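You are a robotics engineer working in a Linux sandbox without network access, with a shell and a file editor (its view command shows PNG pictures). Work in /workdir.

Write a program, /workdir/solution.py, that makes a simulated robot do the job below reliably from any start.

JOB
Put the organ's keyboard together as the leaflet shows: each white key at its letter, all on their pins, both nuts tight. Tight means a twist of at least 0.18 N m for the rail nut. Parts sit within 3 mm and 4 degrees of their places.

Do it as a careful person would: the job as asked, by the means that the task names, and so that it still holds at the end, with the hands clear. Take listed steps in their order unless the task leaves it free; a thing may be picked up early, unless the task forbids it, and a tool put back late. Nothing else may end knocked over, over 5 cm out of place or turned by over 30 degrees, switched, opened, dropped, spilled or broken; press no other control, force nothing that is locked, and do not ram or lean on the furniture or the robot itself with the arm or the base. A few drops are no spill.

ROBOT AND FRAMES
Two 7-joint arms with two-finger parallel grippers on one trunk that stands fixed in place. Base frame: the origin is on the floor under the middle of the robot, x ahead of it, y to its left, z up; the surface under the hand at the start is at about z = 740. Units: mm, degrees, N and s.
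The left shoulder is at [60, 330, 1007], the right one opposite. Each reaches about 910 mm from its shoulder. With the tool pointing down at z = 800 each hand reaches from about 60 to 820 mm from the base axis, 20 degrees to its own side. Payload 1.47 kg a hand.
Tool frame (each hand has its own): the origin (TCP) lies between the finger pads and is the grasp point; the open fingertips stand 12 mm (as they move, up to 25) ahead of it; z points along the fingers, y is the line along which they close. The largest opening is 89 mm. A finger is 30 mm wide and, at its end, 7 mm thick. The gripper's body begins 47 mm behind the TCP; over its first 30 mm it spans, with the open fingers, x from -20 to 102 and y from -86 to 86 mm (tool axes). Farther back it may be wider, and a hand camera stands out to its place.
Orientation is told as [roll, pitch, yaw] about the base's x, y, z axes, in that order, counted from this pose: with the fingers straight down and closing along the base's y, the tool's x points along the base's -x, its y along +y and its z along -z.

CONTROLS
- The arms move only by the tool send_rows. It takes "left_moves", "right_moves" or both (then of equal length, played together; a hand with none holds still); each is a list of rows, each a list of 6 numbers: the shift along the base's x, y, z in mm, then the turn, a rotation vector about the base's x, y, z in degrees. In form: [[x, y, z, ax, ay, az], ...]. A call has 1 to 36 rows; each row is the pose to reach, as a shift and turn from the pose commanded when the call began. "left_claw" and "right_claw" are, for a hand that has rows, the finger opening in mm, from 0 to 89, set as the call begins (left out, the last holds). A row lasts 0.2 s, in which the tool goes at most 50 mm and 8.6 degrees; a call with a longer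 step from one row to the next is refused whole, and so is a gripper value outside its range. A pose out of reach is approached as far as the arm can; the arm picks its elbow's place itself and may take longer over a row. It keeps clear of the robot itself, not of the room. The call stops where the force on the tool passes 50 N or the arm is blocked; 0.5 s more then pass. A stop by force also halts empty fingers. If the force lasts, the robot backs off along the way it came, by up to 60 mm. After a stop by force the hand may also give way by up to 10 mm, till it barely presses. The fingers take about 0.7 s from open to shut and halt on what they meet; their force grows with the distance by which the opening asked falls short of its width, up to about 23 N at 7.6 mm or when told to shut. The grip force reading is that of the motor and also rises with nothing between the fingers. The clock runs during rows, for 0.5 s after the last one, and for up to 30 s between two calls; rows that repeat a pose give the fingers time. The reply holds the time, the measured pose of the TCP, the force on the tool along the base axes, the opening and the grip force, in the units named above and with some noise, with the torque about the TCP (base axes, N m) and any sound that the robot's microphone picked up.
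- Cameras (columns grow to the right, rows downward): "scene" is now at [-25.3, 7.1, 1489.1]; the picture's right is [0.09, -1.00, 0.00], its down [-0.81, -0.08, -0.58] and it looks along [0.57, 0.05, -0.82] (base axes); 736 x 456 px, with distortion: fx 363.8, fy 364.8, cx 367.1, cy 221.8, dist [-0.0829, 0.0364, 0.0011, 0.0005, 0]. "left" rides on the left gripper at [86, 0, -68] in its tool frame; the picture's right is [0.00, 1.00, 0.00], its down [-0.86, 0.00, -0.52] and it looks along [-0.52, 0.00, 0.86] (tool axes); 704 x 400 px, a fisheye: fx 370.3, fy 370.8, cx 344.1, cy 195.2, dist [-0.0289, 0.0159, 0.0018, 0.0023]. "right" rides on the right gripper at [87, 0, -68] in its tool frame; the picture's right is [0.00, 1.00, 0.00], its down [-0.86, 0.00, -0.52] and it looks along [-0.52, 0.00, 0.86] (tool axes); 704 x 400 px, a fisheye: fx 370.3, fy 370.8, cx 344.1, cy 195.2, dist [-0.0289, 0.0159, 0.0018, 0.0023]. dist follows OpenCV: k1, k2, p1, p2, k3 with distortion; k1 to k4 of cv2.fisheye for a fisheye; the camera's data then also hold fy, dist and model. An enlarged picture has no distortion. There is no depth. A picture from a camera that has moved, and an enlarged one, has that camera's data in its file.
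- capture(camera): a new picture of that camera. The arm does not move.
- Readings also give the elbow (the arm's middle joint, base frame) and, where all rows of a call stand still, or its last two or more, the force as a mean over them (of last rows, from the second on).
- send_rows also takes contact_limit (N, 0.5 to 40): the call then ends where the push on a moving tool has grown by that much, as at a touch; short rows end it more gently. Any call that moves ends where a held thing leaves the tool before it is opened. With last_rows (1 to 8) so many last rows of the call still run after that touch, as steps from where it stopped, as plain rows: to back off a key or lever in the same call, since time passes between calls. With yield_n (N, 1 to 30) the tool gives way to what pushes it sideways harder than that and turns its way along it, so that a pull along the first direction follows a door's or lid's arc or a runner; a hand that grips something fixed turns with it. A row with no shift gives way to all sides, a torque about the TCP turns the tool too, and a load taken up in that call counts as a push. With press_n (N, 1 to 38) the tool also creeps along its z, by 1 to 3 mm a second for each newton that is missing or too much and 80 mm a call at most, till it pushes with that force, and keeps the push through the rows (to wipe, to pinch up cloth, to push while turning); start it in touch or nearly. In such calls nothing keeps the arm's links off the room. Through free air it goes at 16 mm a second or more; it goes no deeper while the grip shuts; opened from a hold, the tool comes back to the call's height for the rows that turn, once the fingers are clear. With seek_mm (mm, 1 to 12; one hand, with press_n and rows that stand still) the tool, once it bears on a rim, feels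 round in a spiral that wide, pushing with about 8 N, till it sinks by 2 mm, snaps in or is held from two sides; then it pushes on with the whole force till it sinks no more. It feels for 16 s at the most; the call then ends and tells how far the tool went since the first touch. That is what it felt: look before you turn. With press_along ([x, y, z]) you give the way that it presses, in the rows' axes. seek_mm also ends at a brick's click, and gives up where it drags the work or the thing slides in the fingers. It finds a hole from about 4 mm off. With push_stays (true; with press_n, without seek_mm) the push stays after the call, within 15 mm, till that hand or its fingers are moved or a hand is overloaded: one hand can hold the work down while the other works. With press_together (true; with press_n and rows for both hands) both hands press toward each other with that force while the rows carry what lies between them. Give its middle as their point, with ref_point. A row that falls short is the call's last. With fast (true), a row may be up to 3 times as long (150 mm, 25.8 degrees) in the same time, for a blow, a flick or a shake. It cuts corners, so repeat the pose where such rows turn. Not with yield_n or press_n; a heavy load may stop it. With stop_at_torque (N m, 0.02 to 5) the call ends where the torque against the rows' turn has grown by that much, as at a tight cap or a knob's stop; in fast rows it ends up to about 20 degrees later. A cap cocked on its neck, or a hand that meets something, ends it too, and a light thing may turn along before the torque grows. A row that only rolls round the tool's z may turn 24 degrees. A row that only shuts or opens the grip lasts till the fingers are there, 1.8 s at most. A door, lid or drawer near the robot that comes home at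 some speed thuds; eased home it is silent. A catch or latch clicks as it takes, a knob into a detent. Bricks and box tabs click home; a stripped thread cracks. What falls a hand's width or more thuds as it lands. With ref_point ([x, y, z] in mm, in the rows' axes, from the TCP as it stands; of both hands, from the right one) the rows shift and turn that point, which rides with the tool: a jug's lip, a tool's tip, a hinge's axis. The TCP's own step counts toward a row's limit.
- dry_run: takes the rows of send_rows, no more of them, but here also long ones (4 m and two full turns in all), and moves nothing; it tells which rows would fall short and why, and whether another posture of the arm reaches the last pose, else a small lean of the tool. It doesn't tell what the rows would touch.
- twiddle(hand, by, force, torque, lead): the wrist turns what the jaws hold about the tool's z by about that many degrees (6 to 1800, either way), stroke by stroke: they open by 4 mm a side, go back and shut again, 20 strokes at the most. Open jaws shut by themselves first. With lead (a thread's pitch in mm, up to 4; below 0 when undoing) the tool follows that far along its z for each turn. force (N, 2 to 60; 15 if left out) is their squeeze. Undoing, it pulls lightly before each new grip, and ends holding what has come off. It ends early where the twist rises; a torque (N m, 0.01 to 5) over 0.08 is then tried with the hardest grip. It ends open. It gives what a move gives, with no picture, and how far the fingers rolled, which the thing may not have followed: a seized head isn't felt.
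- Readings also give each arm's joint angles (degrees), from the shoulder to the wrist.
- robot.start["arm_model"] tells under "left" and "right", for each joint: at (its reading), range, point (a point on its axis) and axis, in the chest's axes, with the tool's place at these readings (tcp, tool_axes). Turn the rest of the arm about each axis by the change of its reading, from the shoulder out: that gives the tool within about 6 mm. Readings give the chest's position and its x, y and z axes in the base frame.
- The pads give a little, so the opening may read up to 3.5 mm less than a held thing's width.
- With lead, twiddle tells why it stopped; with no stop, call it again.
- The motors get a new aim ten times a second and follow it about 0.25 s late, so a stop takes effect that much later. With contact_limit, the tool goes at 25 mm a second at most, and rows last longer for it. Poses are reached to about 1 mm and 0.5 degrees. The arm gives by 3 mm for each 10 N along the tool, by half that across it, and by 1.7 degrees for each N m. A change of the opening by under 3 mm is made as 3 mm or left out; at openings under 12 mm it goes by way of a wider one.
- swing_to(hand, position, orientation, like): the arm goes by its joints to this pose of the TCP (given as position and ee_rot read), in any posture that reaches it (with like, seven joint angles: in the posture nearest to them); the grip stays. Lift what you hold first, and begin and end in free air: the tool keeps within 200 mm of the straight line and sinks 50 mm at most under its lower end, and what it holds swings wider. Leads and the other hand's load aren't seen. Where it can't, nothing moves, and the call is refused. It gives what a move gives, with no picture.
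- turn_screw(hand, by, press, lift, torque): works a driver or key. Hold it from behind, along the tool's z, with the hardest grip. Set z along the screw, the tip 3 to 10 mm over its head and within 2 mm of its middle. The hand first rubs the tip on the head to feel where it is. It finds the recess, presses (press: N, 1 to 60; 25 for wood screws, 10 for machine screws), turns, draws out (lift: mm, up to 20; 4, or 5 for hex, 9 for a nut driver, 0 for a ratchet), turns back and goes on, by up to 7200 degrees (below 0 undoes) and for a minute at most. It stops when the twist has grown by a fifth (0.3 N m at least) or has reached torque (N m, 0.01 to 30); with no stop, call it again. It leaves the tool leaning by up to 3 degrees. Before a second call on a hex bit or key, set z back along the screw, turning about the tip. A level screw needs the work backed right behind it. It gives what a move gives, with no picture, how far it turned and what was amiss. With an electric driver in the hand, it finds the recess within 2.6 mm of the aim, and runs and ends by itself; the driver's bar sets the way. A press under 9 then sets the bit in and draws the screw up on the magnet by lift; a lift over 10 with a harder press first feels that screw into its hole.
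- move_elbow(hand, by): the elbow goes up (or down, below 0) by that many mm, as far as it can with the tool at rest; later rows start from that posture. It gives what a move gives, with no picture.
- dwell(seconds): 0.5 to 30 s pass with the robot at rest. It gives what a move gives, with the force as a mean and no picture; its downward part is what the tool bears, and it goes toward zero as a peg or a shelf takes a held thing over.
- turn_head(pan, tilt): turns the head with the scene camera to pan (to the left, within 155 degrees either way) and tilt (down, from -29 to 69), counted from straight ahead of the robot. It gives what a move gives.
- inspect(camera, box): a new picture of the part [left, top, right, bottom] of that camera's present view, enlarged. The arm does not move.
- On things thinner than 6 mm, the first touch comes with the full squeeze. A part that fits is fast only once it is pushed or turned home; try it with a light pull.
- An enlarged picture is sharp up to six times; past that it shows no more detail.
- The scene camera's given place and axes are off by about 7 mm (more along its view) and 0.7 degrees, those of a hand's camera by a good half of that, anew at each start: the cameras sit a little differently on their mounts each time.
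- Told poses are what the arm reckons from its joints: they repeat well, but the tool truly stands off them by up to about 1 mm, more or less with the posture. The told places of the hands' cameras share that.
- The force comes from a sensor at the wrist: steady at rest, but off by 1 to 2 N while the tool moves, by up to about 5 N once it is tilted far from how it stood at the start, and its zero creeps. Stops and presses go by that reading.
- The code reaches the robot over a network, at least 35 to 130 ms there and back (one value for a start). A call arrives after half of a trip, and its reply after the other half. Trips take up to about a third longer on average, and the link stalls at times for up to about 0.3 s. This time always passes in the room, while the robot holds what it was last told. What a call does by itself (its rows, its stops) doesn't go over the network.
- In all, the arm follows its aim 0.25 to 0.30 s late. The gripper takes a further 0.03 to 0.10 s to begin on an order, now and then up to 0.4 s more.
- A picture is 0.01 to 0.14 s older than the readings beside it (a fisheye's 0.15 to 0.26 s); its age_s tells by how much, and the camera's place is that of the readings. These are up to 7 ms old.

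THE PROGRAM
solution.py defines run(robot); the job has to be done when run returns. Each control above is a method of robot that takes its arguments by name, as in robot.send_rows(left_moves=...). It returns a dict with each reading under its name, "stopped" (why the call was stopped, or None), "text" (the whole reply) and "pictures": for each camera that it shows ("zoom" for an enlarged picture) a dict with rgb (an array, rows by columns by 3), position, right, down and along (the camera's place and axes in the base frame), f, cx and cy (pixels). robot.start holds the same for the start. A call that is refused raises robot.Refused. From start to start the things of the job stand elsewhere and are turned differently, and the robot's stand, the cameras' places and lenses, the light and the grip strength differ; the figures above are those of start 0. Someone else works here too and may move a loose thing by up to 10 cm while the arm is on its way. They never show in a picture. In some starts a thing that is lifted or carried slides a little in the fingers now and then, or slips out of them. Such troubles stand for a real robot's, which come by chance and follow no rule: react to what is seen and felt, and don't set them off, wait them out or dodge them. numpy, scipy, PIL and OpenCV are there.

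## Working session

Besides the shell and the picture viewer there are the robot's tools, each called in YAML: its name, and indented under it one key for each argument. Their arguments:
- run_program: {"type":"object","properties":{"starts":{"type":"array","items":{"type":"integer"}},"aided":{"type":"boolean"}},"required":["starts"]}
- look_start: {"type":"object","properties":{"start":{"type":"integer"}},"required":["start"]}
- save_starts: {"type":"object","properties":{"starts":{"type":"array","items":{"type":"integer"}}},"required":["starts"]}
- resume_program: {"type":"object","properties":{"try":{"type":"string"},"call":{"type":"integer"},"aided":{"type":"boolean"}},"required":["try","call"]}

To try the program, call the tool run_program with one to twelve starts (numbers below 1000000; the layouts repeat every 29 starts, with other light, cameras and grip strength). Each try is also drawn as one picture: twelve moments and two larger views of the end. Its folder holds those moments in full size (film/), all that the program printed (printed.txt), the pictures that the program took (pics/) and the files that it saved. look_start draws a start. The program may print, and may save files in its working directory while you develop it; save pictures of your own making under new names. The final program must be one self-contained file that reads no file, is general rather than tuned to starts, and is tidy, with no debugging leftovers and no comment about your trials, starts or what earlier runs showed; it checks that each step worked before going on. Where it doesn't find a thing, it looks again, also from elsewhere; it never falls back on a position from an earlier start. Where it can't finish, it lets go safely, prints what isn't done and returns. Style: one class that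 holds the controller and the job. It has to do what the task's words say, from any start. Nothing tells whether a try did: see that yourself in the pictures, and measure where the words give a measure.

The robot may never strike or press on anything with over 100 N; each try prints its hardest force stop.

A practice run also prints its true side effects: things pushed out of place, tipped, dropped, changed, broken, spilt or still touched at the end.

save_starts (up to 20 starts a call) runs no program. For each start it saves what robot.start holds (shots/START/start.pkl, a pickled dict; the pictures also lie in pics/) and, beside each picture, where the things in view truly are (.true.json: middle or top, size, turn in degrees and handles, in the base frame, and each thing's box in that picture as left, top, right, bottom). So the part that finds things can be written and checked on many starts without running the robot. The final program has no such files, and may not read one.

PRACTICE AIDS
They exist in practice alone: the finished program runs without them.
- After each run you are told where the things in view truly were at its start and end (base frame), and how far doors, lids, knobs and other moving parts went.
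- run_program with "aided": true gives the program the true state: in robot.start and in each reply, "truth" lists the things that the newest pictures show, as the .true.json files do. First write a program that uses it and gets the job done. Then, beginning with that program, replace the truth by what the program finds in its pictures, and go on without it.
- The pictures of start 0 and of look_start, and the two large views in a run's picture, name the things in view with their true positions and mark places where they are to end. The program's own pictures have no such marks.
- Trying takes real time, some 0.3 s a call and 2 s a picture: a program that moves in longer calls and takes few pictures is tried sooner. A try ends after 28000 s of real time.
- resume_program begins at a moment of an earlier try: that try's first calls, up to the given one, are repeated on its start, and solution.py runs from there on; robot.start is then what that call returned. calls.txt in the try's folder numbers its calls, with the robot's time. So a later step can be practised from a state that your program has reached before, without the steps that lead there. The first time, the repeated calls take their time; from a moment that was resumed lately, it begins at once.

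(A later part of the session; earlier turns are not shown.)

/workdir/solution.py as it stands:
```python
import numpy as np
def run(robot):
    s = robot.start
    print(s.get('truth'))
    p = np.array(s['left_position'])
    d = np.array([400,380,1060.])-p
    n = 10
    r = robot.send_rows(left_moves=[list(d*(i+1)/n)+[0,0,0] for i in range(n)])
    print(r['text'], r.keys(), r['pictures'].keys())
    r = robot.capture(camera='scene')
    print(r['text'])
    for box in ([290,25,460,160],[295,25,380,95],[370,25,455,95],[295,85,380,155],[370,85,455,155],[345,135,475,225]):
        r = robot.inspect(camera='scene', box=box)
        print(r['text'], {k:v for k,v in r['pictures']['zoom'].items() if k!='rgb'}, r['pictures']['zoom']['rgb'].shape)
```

View /workdir/runs/003_start0/film.png

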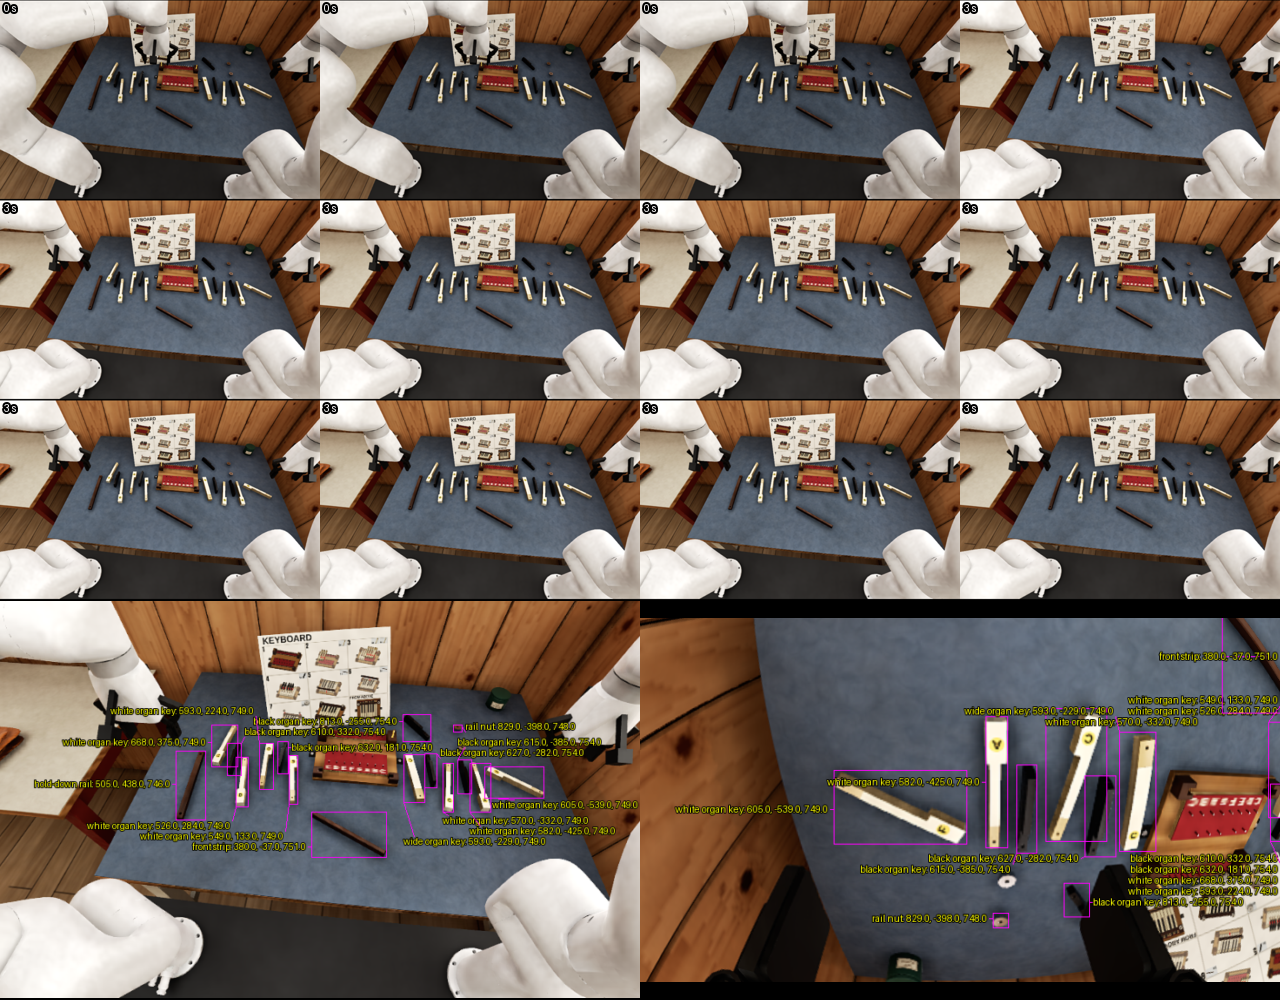

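View /workdir/runs/003_start0/pics/003_zoom.png

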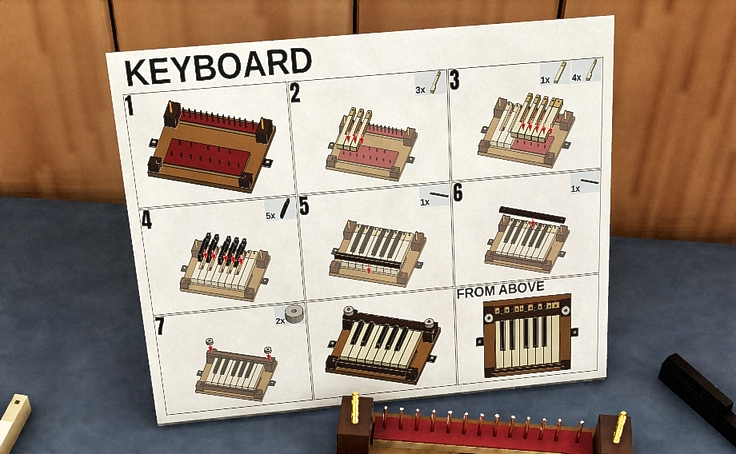

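View /workdir/runs/003_start0/pics/004_zoom.png

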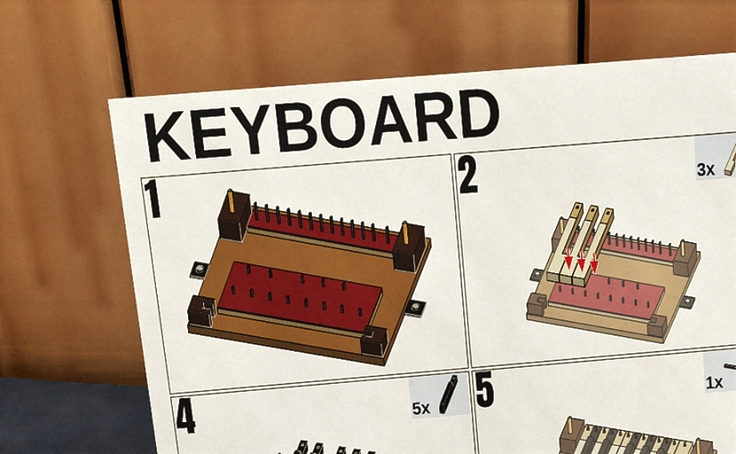

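View /workdir/runs/003_start0/pics/005_zoom.png

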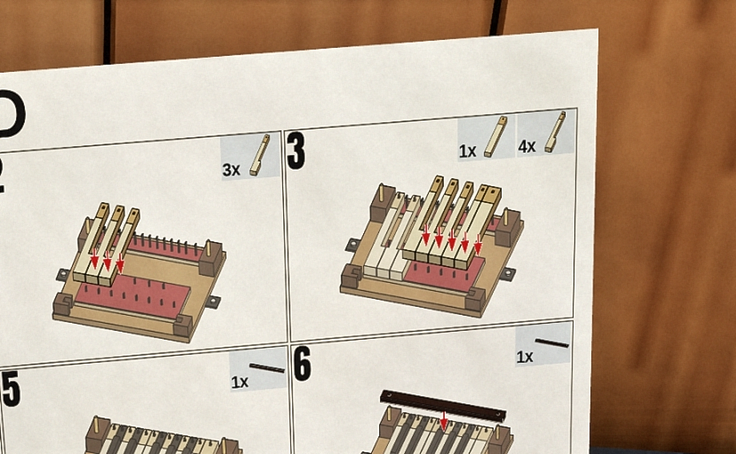

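View /workdir/runs/003_start0/pics/006_zoom.png

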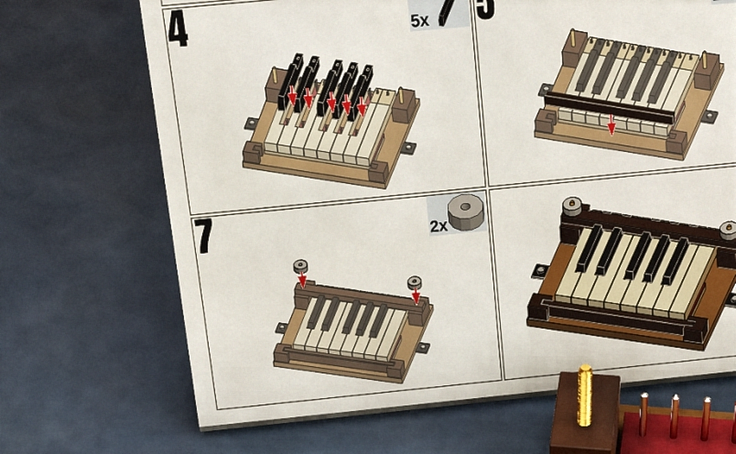

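View /workdir/runs/003_start0/pics/007_zoom.png

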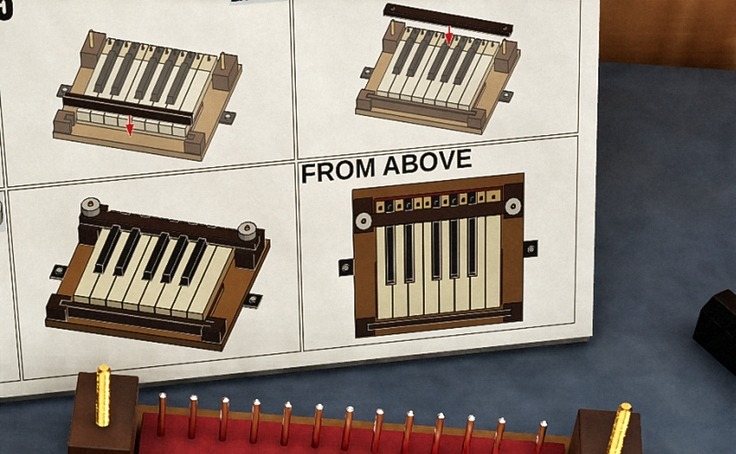

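View /workdir/runs/003_start0/pics/008_zoom.png

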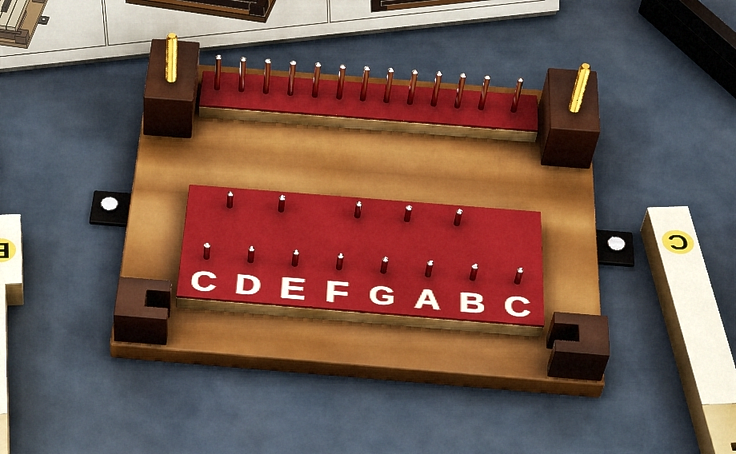

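```bash
cd /workdir; mkdir -p dev tmp; cat > dev/mont.py <<'EOF'
import sys, cv2, numpy as np
def mont(files, cols, out, scale=1.0, crop=None):
    ims=[]
    for f in files:
        im=cv2.imread(f) if isinstance(f,str) else f
        if crop: im=im[crop[1]:crop[3],crop[0]:crop[2]]
        if scale!=1: im=cv2.resize(im,None,fx=scale,fy=scale,interpolation=cv2.INTER_AREA if scale<1 else cv2.INTER_CUBIC)
        ims.append(im)
    h=max(i.shape[0] for i in ims); w=max(i.shape[1] for i in ims)
    rows=(len(ims)+cols-1)//cols
    M=np.zeros((rows*h,cols*w,3),np.uint8)
    for k,i in enumerate(ims):
        if i.ndim==2: i=cv2.cvtColor(i,cv2.COLOR_GRAY2BGR)
        M[k//cols*h:k//cols*h+i.shape[0],k%cols*w:k%cols*w+i.shape[1]]=i
    cv2.imwrite(out,M)
if __name__=='__main__':
    mont(sys.argv[4:],int(sys.argv[2]),sys.argv[1],float(sys.argv[3]))
EOF
python3 dev/mont.py tmp/m.png 3 0.8 shots/{2,3,4,5,6,7,8,9,10,11,12,13}/pics/000_scene.png
python3 - <<'EOF'
import json,pickle,numpy as np
for s in range(20):
    T={}
    for c in ['scene','left','right']:
        for t in json.load(open(f'shots/{s}/pics/000_{c}.true.json'))['things']:
            T[(t['name'],tuple(t['centre']))]=t
    st=pickle.load(open(f'shots/{s}/start.pkl','rb'))
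    names={}
    for (n,c),t in T.items(): names.setdefault(n,[]).append(t)
    C=np.array([t['centre'] for t in T.values()])
    print(s,len(T),{n:len(v) for n,v in names.items()}, 'x',C[:,0].min(),C[:,0].max(),'y',C[:,1].min(),C[:,1].max(),'z',set(t['foot_top_z'][0] for t in T.values()),set(t['tilt'] for t in T.values()), set(tuple(t['size']) for t in T.values()).__len__(), st['left_position'],st['right_position'],st['chest position'])
EOF
```

```text
0 16 {'white organ key': 7, 'black organ key': 5, 'wide organ key': 1, 'front strip': 1, 'hold-down rail': 1, 'rail nut': 1} x 380.0 829.0 y -539.0 438.0 z {740.0} {0} 5 [485.4, 64.2, 1038.7] [464.5, -474.8, 1034.0] [0.0, -0.0, 1007.1]
1 16 {'white organ key': 7, 'black organ key': 5, 'wide organ key': 1, 'front strip': 1, 'hold-down rail': 1, 'rail nut': 1} x 446.0 921.0 y -334.0 589.0 z {740.0} {0} 5 [373.4, 117.8, 1092.9] [544.8, -346.5, 1013.9] [0.0, -0.0, 1007.1]
2 16 {'white organ key': 7, 'black organ key': 5, 'wide organ key': 1, 'front strip': 1, 'hold-down rail': 1, 'rail nut': 1} x 396.0 859.0 y -348.0 610.0 z {740.0} {0} 5 [431.2, 168.8, 1020.1] [383.1, -259.7, 1117.2] [-0.0, -0.0, 1007.1]
3 16 {'white organ key': 7, 'black organ key': 5, 'wide organ key': 1, 'front strip': 1, 'hold-down rail': 1, 'rail nut': 1} x 412.0 871.0 y -417.0 556.0 z {740.0} {0} 5 [385.2, 70.1, 1081.0] [446.5, -248.1, 1074.6] [-0.1, 0.0, 1007.0]
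4 16 {'white organ key': 7, 'black organ key': 5, 'wide organ key': 1, 'front strip': 1, 'hold-down rail': 1, 'rail nut': 1} x 444.0 870.0 y -545.0 432.0 z {740.0} {0} 5 [453.0, 94.7, 1034.1] [423.2, -326.0, 1055.7] [0.1, -0.0, 1006.9]
5 16 {'white organ key': 7, 'black organ key': 5, 'wide organ key': 1, 'front strip': 1, 'hold-down rail': 1, 'rail nut': 1} x 406.0 754.0 y -443.0 524.0 z {740.0} {0} 5 [370.1, 128.0, 1097.8] [410.2, -214.7, 1081.0] [0.0, -0.0, 1007.0]
6 16 {'white organ key': 7, 'black organ key': 5, 'wide organ key': 1, 'front strip': 1, 'hold-down rail': 1, 'rail nut': 1} x 441.0 830.0 y -546.0 486.0 z {740.0} {0} 5 [535.3, 71.4, 1040.4] [428.1, -316.7, 1028.6] [0.3, -0.1, 1007.2]
7 16 {'white organ key': 7, 'black organ key': 5, 'wide organ key': 1, 'front strip': 1, 'hold-down rail': 1, 'rail nut': 1} x 377.0 747.0 y -308.0 581.0 z {740.0} {0} 5 [365.5, 140.4, 1111.7] [434.2, -161.7, 1053.1] [-0.1, -0.1, 1007.2]
8 16 {'white organ key': 7, 'black organ key': 5, 'wide organ key': 1, 'front strip': 1, 'hold-down rail': 1, 'rail nut': 1} x 415.0 806.0 y -319.0 682.0 z {740.0} {0} 5 [438.6, 149.1, 1040.1] [416.6, -201.5, 1043.6] [-0.1, -0.1, 1007.1]
9 16 {'white organ key': 7, 'black organ key': 5, 'wide organ key': 1, 'front strip': 1, 'hold-down rail': 1, 'rail nut': 1} x 439.0 865.0 y -431.0 557.0 z {740.0} {0} 5 [373.2, 118.8, 1084.6] [525.6, -327.2, 1031.7] [-0.0, 0.0, 1007.1]
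10 16 {'white organ key': 7, 'black organ key': 5, 'wide organ key': 1, 'front strip': 1, 'hold-down rail': 1, 'rail nut': 1} x 441.0 899.0 y -307.0 618.0 z {740.0} {0} 5 [434.5, 158.7, 1062.7] [403.8, -226.0, 1082.3] [-0.0, 0.2, 1006.9]
11 16 {'white organ key': 7, 'black organ key': 5, 'wide organ key': 1, 'front strip': 1, 'hold-down rail': 1, 'rail nut': 1} x 417.0 867.0 y -508.0 500.0 z {740.0} {0} 5 [460.8, 41.2, 986.9] [391.8, -246.6, 1076.9] [-0.0, 0.1, 1007.0]
12 16 {'white organ key': 7, 'black organ key': 5, 'wide organ key': 1, 'front strip': 1, 'hold-down rail': 1, 'rail nut': 1} x 407.0 852.0 y -464.0 473.0 z {740.0} {0} 5 [498.0, 92.7, 1031.6] [386.6, -255.0, 1049.5] [0.1, -0.0, 1007.0]
13 16 {'white organ key': 7, 'black organ key': 5, 'wide organ key': 1, 'front strip': 1, 'hold-down rail': 1, 'rail nut': 1} x 443.0 867.0 y -493.0 483.0 z {740.0} {0} 5 [382.0, 83.2, 1114.6] [382.8, -260.0, 1070.9] [-0.0, 0.0, 1007.1]
14 16 {'white organ key': 7, 'black organ key': 5, 'wide organ key': 1, 'front strip': 1, 'hold-down rail': 1, 'rail nut': 1} x 383.0 826.0 y -494.0 484.0 z {740.0} {0} 5 [460.4, 41.6, 1011.8] [465.4, -430.3, 1039.1] [-0.0, 0.1, 1007.2]
15 16 {'white organ key': 7, 'black organ key': 5, 'wide organ key': 1, 'front strip': 1, 'hold-down rail': 1, 'rail nut': 1} x 433.0 893.0 y -468.0 573.0 z {740.0} {0} 5 [533.0, 88.7, 1014.4] [401.4, -230.6, 1095.9] [-0.0, 0.1, 1007.0]
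16 16 {'white organ key': 7, 'black organ key': 5, 'wide organ key': 1, 'front strip': 1, 'hold-down rail': 1, 'rail nut': 1} x 342.0 904.0 y -369.0 688.0 z {740.0} {0} 5 [437.4, 151.8, 1035.5] [415.8, -204.1, 1078.9] [0.1, 0.1, 1006.8]
17 16 {'white organ key': 7, 'black organ key': 5, 'wide organ key': 1, 'front strip': 1, 'hold-down rail': 1, 'rail nut': 1} x 371.0 907.0 y -497.0 534.0 z {740.0} {0} 5 [461.8, 25.2, 1055.0] [386.7, -254.2, 1079.6] [0.2, -0.1, 1007.0]
18 16 {'white organ key': 7, 'black organ key': 5, 'wide organ key': 1, 'front strip': 1, 'hold-down rail': 1, 'rail nut': 1} x 398.0 809.0 y -402.0 524.0 z {740.0} {0} 5 [376.2, 108.1, 1067.8] [390.9, -247.7, 1116.9] [0.2, -0.0, 1006.9]
19 16 {'white organ key': 7, 'black organ key': 5, 'wide organ key': 1, 'front strip': 1, 'hold-down rail': 1, 'rail nut': 1} x 388.0 844.0 y -396.0 534.0 z {740.0} {0} 5 [449.2, 110.4, 1018.4] [465.1, -332.7, 1060.8] [0.0, -0.1, 1006.8]
```

View /workdir/tmp/m.png

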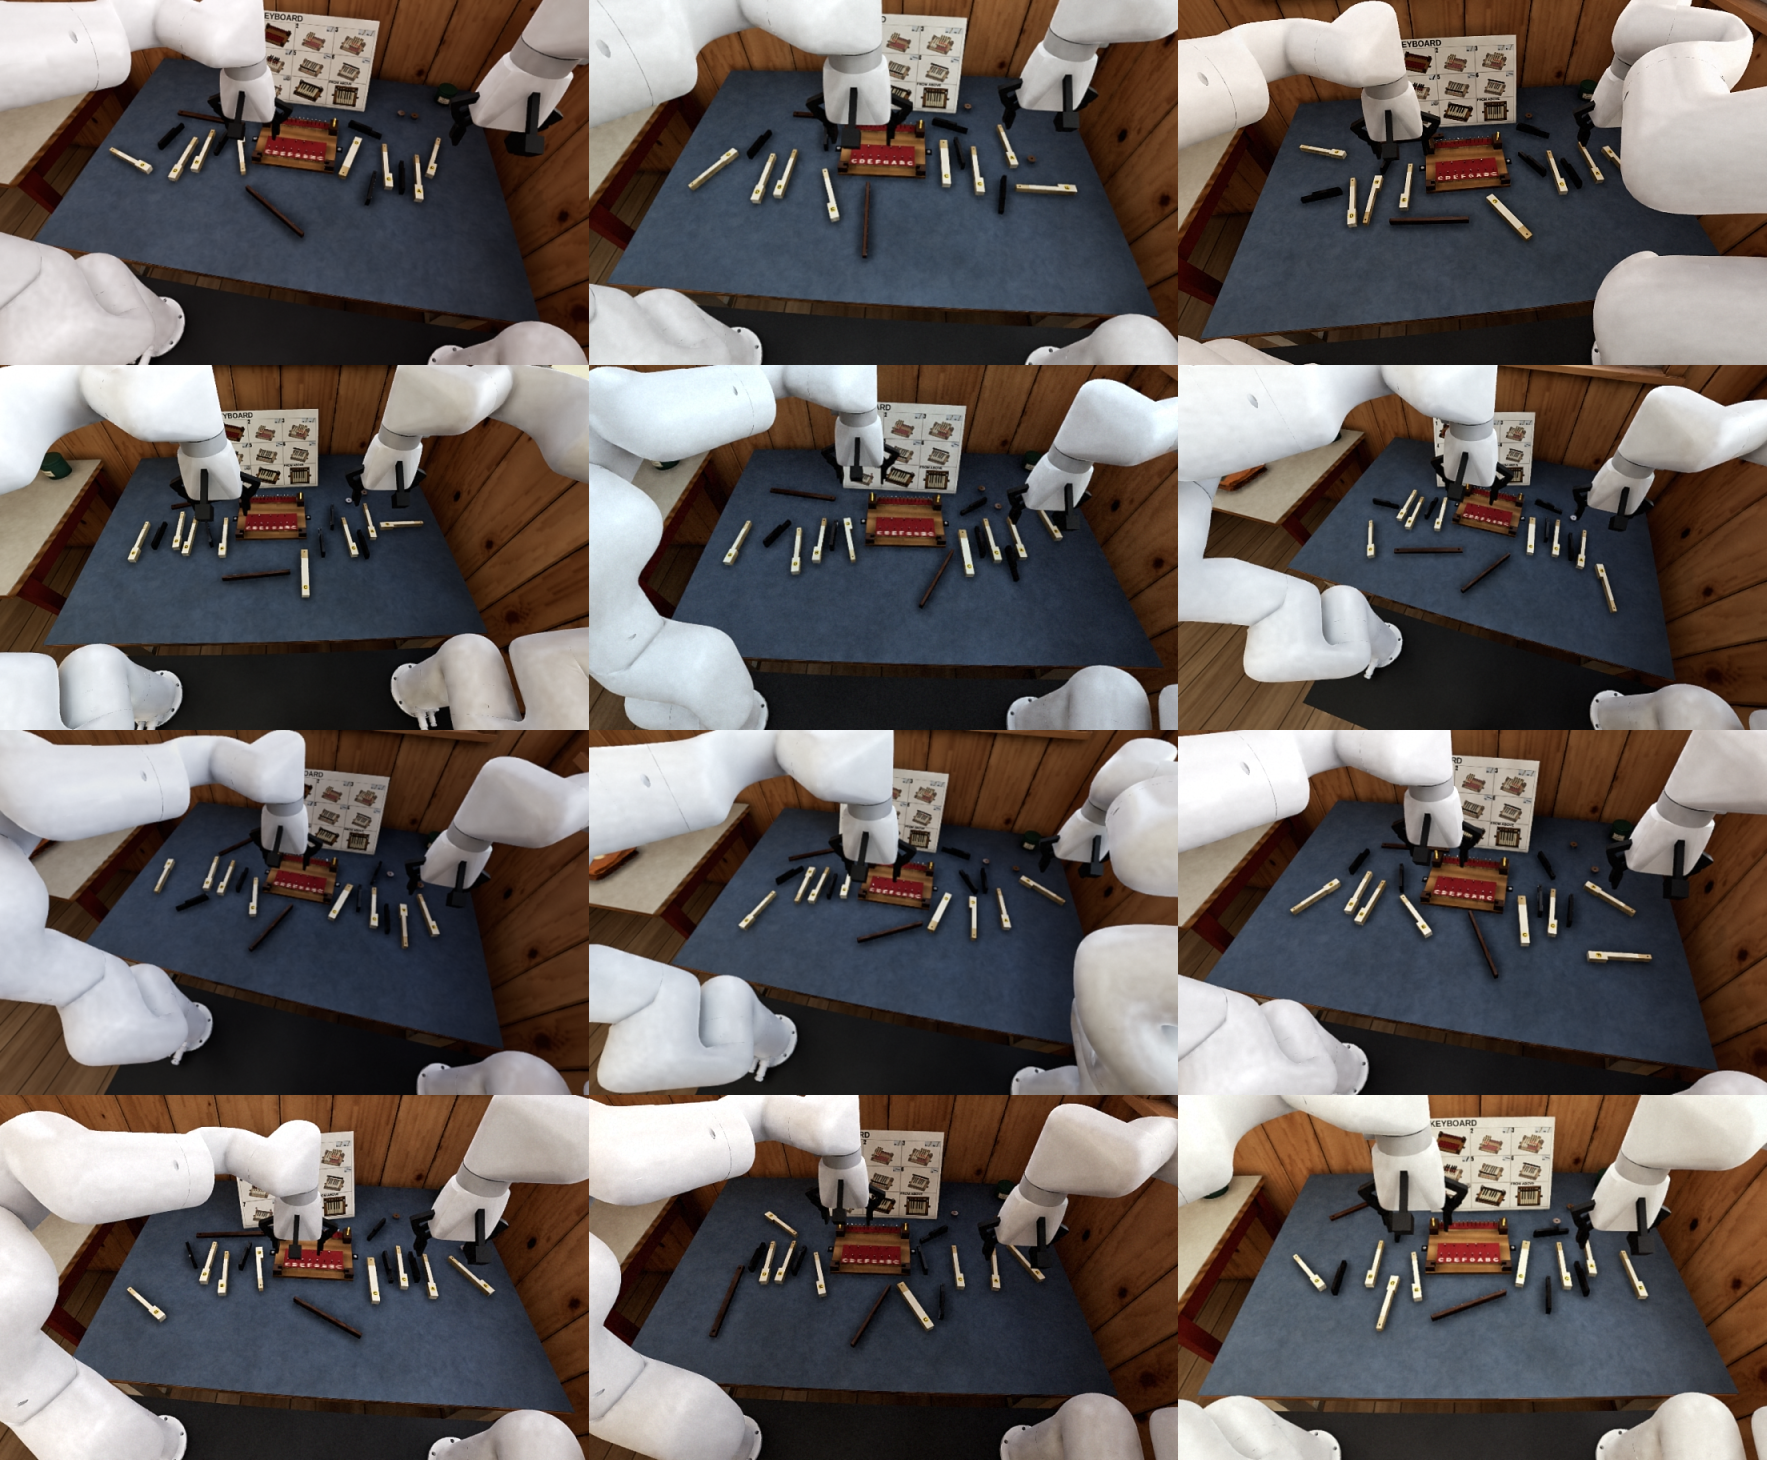

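```bash
cd /workdir; cat > dev/base.py <<'EOF'
import numpy as np, cv2, pickle
from scipy.spatial.transform import Rotation as Rot
R0=np.diag([-1.,1.,-1.])
def rz(a): return Rot.from_euler('z',a,degrees=True).as_matrix()
def ry(a): return Rot.from_euler('y',a,degrees=True).as_matrix()
def rx(a): return Rot.from_euler('x',a,degrees=True).as_matrix()
def ori(yaw=0,pitch=0,roll=0): return rz(yaw)@ry(pitch)@rx(roll)@R0
class Dev:
    def __init__(s,robot):
        s.robot=robot; s.r=robot.start; s.log=[]
    def pose(s,h,r=None):
        r=r or s.r
        return np.array(r[h+'_position'],float), Rot.from_euler('xyz',r[h+'_ee_rot'],degrees=True).as_matrix()@R0
    def rows(s,h,rows,claw=None,**k):
        a={h+'_moves':[list(map(float,x)) for x in rows]}
        if claw is not None: a[h+'_claw']=float(claw)
        s.r=s.robot.send_rows(**a,**k)
        if s.r['stopped']: print('STOPPED',s.r['stopped'])
        return s.r
    def move(s,h,p,R=None,claw=None,step=40,hold=1,**k):
        p0,Ra=s.pose(h)
        d=np.array(p,float)-p0
        w=np.zeros(3) if R is None else Rot.from_matrix(R@Ra.T).as_rotvec(degrees=True)
        n=int(max(1,np.ceil(np.linalg.norm(d)/step),np.ceil(np.linalg.norm(w)/8)))
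        rows=[np.r_[d,w]*(i+1)/n for i in range(n)]
        return s.rows(h,rows+[rows[-1]]*hold,claw,**k)
    def grip(s,h,w,n=1):
        return s.rows(h,[[0]*6]*n,w)
    def show(s,h,tag=''):
        r=s.r
        print(tag,h,r['t'],r[h+'_position'],r[h+'_ee_rot'],'F',r[h+'_force'],'M',r[h+'_moment'],'w',r[h+'_gripper_width'],r[h+'_grip_force'],r[h+'_joint angles'],r['stopped'])
    def snap(s,cam,box=None,tag='',h=None):
        r=s.robot.capture(camera=cam) if box is None else s.robot.inspect(camera=cam,box=[float(b) for b in box])
        pic=r['pictures'][cam if box is None else 'zoom']
        e=dict(tag=tag,cam=cam,pic=pic,box=box,poses={k:s.pose(k) for k in('left','right')},keys=list(r.keys()))
        s.log.append(e)
        return pic
    def save(s,name='log.pkl'):
        pickle.dump(s.log,open(name,'wb'))
EOF
cat > dev/e1.py <<'EOF'
def run(robot):
    d=Dev(robot)
    h='left'
    i=0
    for p,o in [((640,-30,900),(0,0)),((700,-30,900),(0,0)),((640,20,870),(-25,0)),((640,-80,870),(25,0)),((560,-30,880),(0,30)),((600,-30,860),(-60,0)),((600,-60,860),(-90,0))]:
        d.move(h,p,ori(*o),claw=89,hold=2); d.show(h)
        d.snap(h,tag=f'o{i}')
        d.snap(h,[176,0,528,200],tag=f'o{i}')
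        d.snap(h,[176,130,528,330],tag=f'o{i}')
        i+=1
    d.move(h,(600,180,880),ori(0),hold=2); d.show(h)
    d.snap(h,tag='k'); d.snap(h,[176,0,528,200],tag='k');d.snap(h,[176,130,528,330],tag='k')
    d.move(h,(560,230,830),ori(-90),hold=2); d.show(h)
    d.snap(h,tag='k'); d.snap(h,[176,0,528,200],tag='k');d.snap(h,[176,130,528,330],tag='k')
    d.move(h,(500,400,830),ori(-90),hold=2); d.show(h)
    d.snap(h,tag='rail'); d.snap(h,[0,50,352,250],tag='rail');d.snap(h,[352,50,704,250],tag='rail')
    h='right'
    d.move(h,(770,-398,820),ori(0),hold=2); d.show(h)
    d.snap(h,tag='nut'); d.snap(h,[234,20,474,160],tag='nut');d.snap(h,[234,200,474,340],tag='nut')
    d.move(h,(400,-60,830),ori(60),hold=2); d.show(h)
    d.snap(h,tag='strip')
    print(d.log[0]['keys'])
    d.save()
EOF
cat dev/base.py dev/e1.py > solution.py
```

```text
(no output)
```

run_program:
  starts: [0]
  aided: true

```text
start 0: the program ran to its end; ended at 29 s after 46 calls; force stops 0; side effects: none; picture: runs/004_start0/film.png
truly, at the start (base frame, mm): white organ key middle [570.0, -332.0, 749.0], turned -99.0 degrees; black organ key middle [610.0, 332.0, 754.0], turned -88.0 degrees; white organ key middle [526.0, 284.0, 749.0], turned -81.0 degrees; black organ key middle [632.0, 181.0, 754.0], turned -91.0 degrees; white organ key middle [549.0, 133.0, 749.0], turned 99.0 degrees; white organ key middle [605.0, -539.0, 749.0], turned 150.0 degrees; black organ key middle [627.0, -282.0, 754.0], turned -87.0 degrees; white organ key middle [668.0, 375.0, 749.0], turned -96.0 degrees; black organ key middle [615.0, -385.0, 754.0], turned -88.0 degrees; white organ key middle [582.0, -425.0, 749.0], turned -87.0 degrees; black organ key middle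 [813.0, -255.0, 754.0], turned 127.0 degrees; white organ key middle [593.0, 224.0, 749.0], turned 94.0 degrees; wide organ key middle [593.0, -229.0, 749.0], turned 98.0 degrees; front strip middle [380.0, -37.0, 751.0], turned -117.0 degrees; hold-down rail middle [505.0, 438.0, 746.0], turned 4.0 degrees; rail nut middle [829.0, -398.0, 748.0], turned -107.0 degrees
truly, at the end (base frame, mm): white organ key middle [570.0, -332.0, 749.0], turned -99.0 degrees; black organ key middle [610.0, 332.0, 754.0], turned -88.0 degrees; white organ key middle [526.0, 284.0, 749.0], turned -81.0 degrees; black organ key middle [632.0, 181.0, 754.0], turned -91.0 degrees; white organ key middle [549.0, 133.0, 749.0], turned 99.0 degrees; white organ key middle [605.0, -539.0, 749.0], turned 150.0 degrees; black organ key middle [627.0, -282.0, 754.0], turned -87.0 degrees; white organ key middle [668.0, 375.0, 749.0], turned -96.0 degrees; black organ key middle [615.0, -385.0, 754.0], turned -88.0 degrees; white organ key middle [582.0, -425.0, 749.0], turned -87.0 degrees; black organ key middle [813.0, -255.0, 754.0], turned 127.0 degrees; white organ key middle [593.0, 224.0, 749.0], turned 94.0 degrees; wide organ key middle [593.0, -229.0, 749.0], turned 98.0 degrees; front strip middle [380.0, -37.0, 751.0], turned -117.0 degrees; hold-down rail middle [505.0, 438.0, 746.0], turned 4.0 degrees; rail nut middle [829.0, -398.0, 748.0], turned -107.0 degrees
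 left 2.2 [640.2, -29.4, 899.9] [0.0, 0.0, 0.0] F [0.3, 0.1, 0.2] M [-0.01, 0.05, -0.01] w 88.8 0.1 [22.7, 50.1, 17.6, 55.7, -13.9, 76.0, -142.4] None
 left 3.5 [672.7, -29.8, 898.9] [-0.2, -0.1, 0.2] F [0.3, -0.2, -0.1] M [0.02, 0.04, 0.0] w 88.8 0.1 [28.0, 67.9, 12.1, 22.6, -11.1, 89.8, -147.2] None
 left 5.6 [639.7, 20.3, 871.4] [0.2, -0.1, -25.1] F [0.0, -0.1, -0.1] M [0.01, 0.01, 0.0] w 88.8 0.1 [8.5, 46.7, 31.3, 70.7, -24.2, 68.9, -164.8] None
 left 8.2 [640.1, -80.1, 870.0] [0.0, -0.2, 24.8] F [0.2, 0.0, 0.0] M [-0.01, 0.04, 0.0] w 88.8 0.0 [28.3, 63.6, 21.0, 36.7, -19.1, 81.7, -114.4] None
 left 9.6 [599.4, -54.3, 874.2] [1.7, 14.9, 13.0] F [0.7, 0.2, 0.6] M [0.01, 0.09, 0.02] w 88.8 0.1 [25.8, 68.2, 25.9, 26.9, -13.5, 98.2, -129.6] None
 left 13.7 [599.4, -30.5, 860.1] [0.0, 0.2, -60.2] F [0.1, 0.0, 0.0] M [-0.01, 0.03, 0.0] w 88.8 0.1 [-6.4, 82.1, 95.8, 70.4, -84.4, 98.2, -175.4] None
 left 15.4 [599.4, -30.4, 860.1] [0.0, 0.2, -60.2] F [0.2, 0.1, 0.1] M [-0.03, 0.02, 0.0] w 88.8 0.1 [-6.4, 82.1, 95.8, 70.4, -84.4, 98.2, -175.4] None
 left 18.2 [600.4, 180.3, 880.5] [-0.2, -0.2, 0.0] F [-0.1, 0.0, -0.1] M [-0.01, -0.02, -0.01] w 88.8 0.0 [-41.6, 82.7, 101.3, 96.9, -81.3, 99.9, -123.2] None
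 left 20.7 [576.8, 209.8, 850.0] [0.0, 0.2, -53.2] F [0.4, -0.1, 0.0] M [0.0, 0.06, -0.01] w 88.8 0.0 [-47.6, 92.3, 104.5, 105.6, -88.3, 104.8, -175.3] None
 left 21.7 [576.9, 209.9, 850.2] [0.1, 0.3, -53.1] F [0.2, -0.1, -0.1] M [0.0, 0.03, -0.01] w 88.8 0.0 [-47.6, 92.2, 104.5, 105.5, -88.2, 104.8, -175.3] None
 right 25.0 [770.3, -397.6, 819.7] [0.0, -0.1, 0.0] F [0.4, -0.1, -0.2] M [0.02, 0.06, 0.0] w 88.8 0.0 [-6.6, 64.2, 3.0, 42.0, -2.8, 73.8, 175.5] None
 right 28.8 [399.5, -60.2, 830.5] [0.1, 0.0, 60.0] F [0.3, 0.2, 0.0] M [-0.03, 0.05, 0.01] w 88.8 0.1 [15.1, 6.1, 23.3, 135.1, -3.7, 39.3, 161.2] None
['stopped', 'text', 'taken', 'truth', 'pictures']
```

```bash
cd /workdir; ls runs/004_start0 runs/004_start0/pics | grep -v json | tr '\n' ' '; cat runs/004_start0/printed.txt | grep -i stop; cd runs/004_start0/pics; python3 ../../../dev/mont.py /workdir/tmp/m.png 2 1 002_left.png 003_zoom.png 004_zoom.png 010_left.png 011_zoom.png 012_zoom.png 022_left.png 023_zoom.png
```

```text
runs/004_start0: calls.txt film film.png log.pkl pics printed.txt solution.py  runs/004_start0/pics: 000_left.png 000_right.png 000_scene.png 002_left.png 003_zoom.png 004_zoom.png 006_left.png 007_zoom.png 008_zoom.png 011_left.png 012_zoom.png 013_zoom.png 015_left.png 016_zoom.png 017_zoom.png 019_left.png 020_zoom.png 021_zoom.png 024_left.png 025_zoom.png 026_zoom.png 028_left.png 029_zoom.png 030_zoom.png 032_left.png 033_zoom.png 034_zoom.png 037_left.png 038_zoom.png 039_zoom.png 041_left.png 042_zoom.png 043_zoom.png 045_right.png 046_zoom.png 047_zoom.png 050_right.png ['stopped', 'text', 'taken', 'truth', 'pictures'][ WARN:0@0.058] global loadsave.cpp:275 findDecoder imread_('010_left.png'): can't open/read file: check file path/integrity
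[ WARN:0@0.058] global loadsave.cpp:275 findDecoder imread_('011_zoom.png'): can't open/read file: check file path/integrity
[ WARN:0@0.077] global loadsave.cpp:275 findDecoder imread_('022_left.png'): can't open/read file: check file path/integrity
[ WARN:0@0.077] global loadsave.cpp:275 findDecoder imread_('023_zoom.png'): can't open/read file: check file path/integrity
Traceback (most recent call last):
  File "/workdir/runs/004_start0/pics/../../../dev/mont.py", line 17, in <module>
    mont(sys.argv[4:],int(sys.argv[2]),sys.argv[1],float(sys.argv[3]))
    ~~~~^^^^^^^^^^^^^^^^^^^^^^^^^^^^^^^^^^^^^^^^^^^^^^^^^^^^^^^^^^^^^^
  File "/workdir/runs/004_start0/pics/../../../dev/mont.py", line 9, in mont
    h=max(i.shape[0] for i in ims); w=max(i.shape[1] for i in ims)
  File "/workdir/runs/004_start0/pics/../../../dev/mont.py", line 9, in <genexpr>
    h=max(i.shape[0] for i in ims); w=max(i.shape[1] for i in ims)
          ^^^^^^^
AttributeError: 'NoneType' object has no attribute 'shape'
```

View /workdir/tmp/m.png

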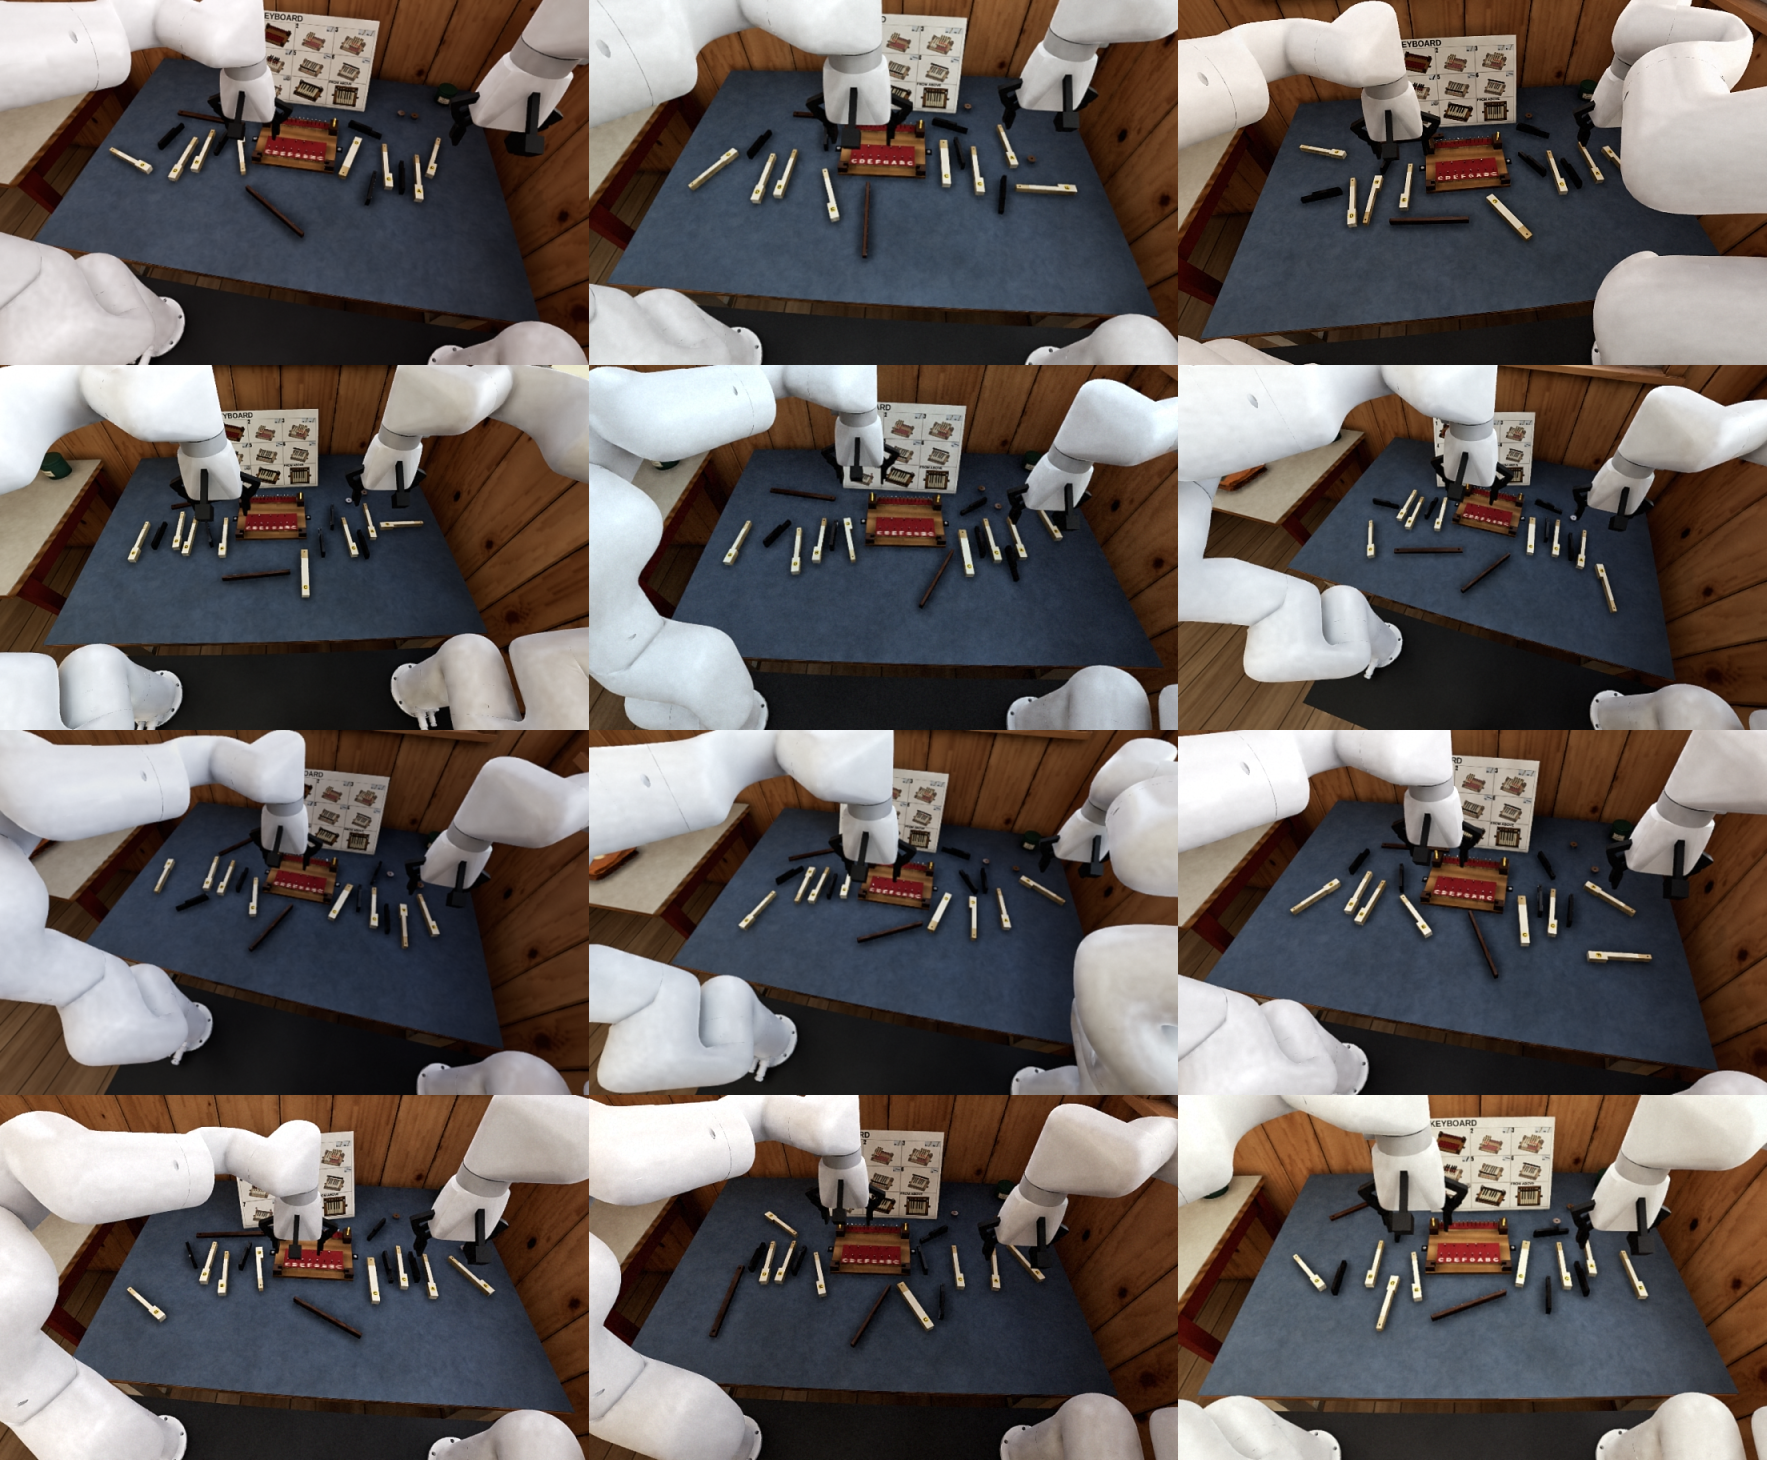

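```bash
cd /workdir/runs/004_start0/pics; python3 ../../../dev/mont.py /workdir/tmp/m1.png 2 1 002_left.png 003_zoom.png 004_zoom.png 024_left.png 025_zoom.png 026_zoom.png; python3 ../../../dev/mont.py /workdir/tmp/m2.png 2 1 032_left.png 033_zoom.png 034_zoom.png 038_zoom.png 045_right.png 046_zoom.png 047_zoom.png 050_right.png
```

```text
(no output)
```

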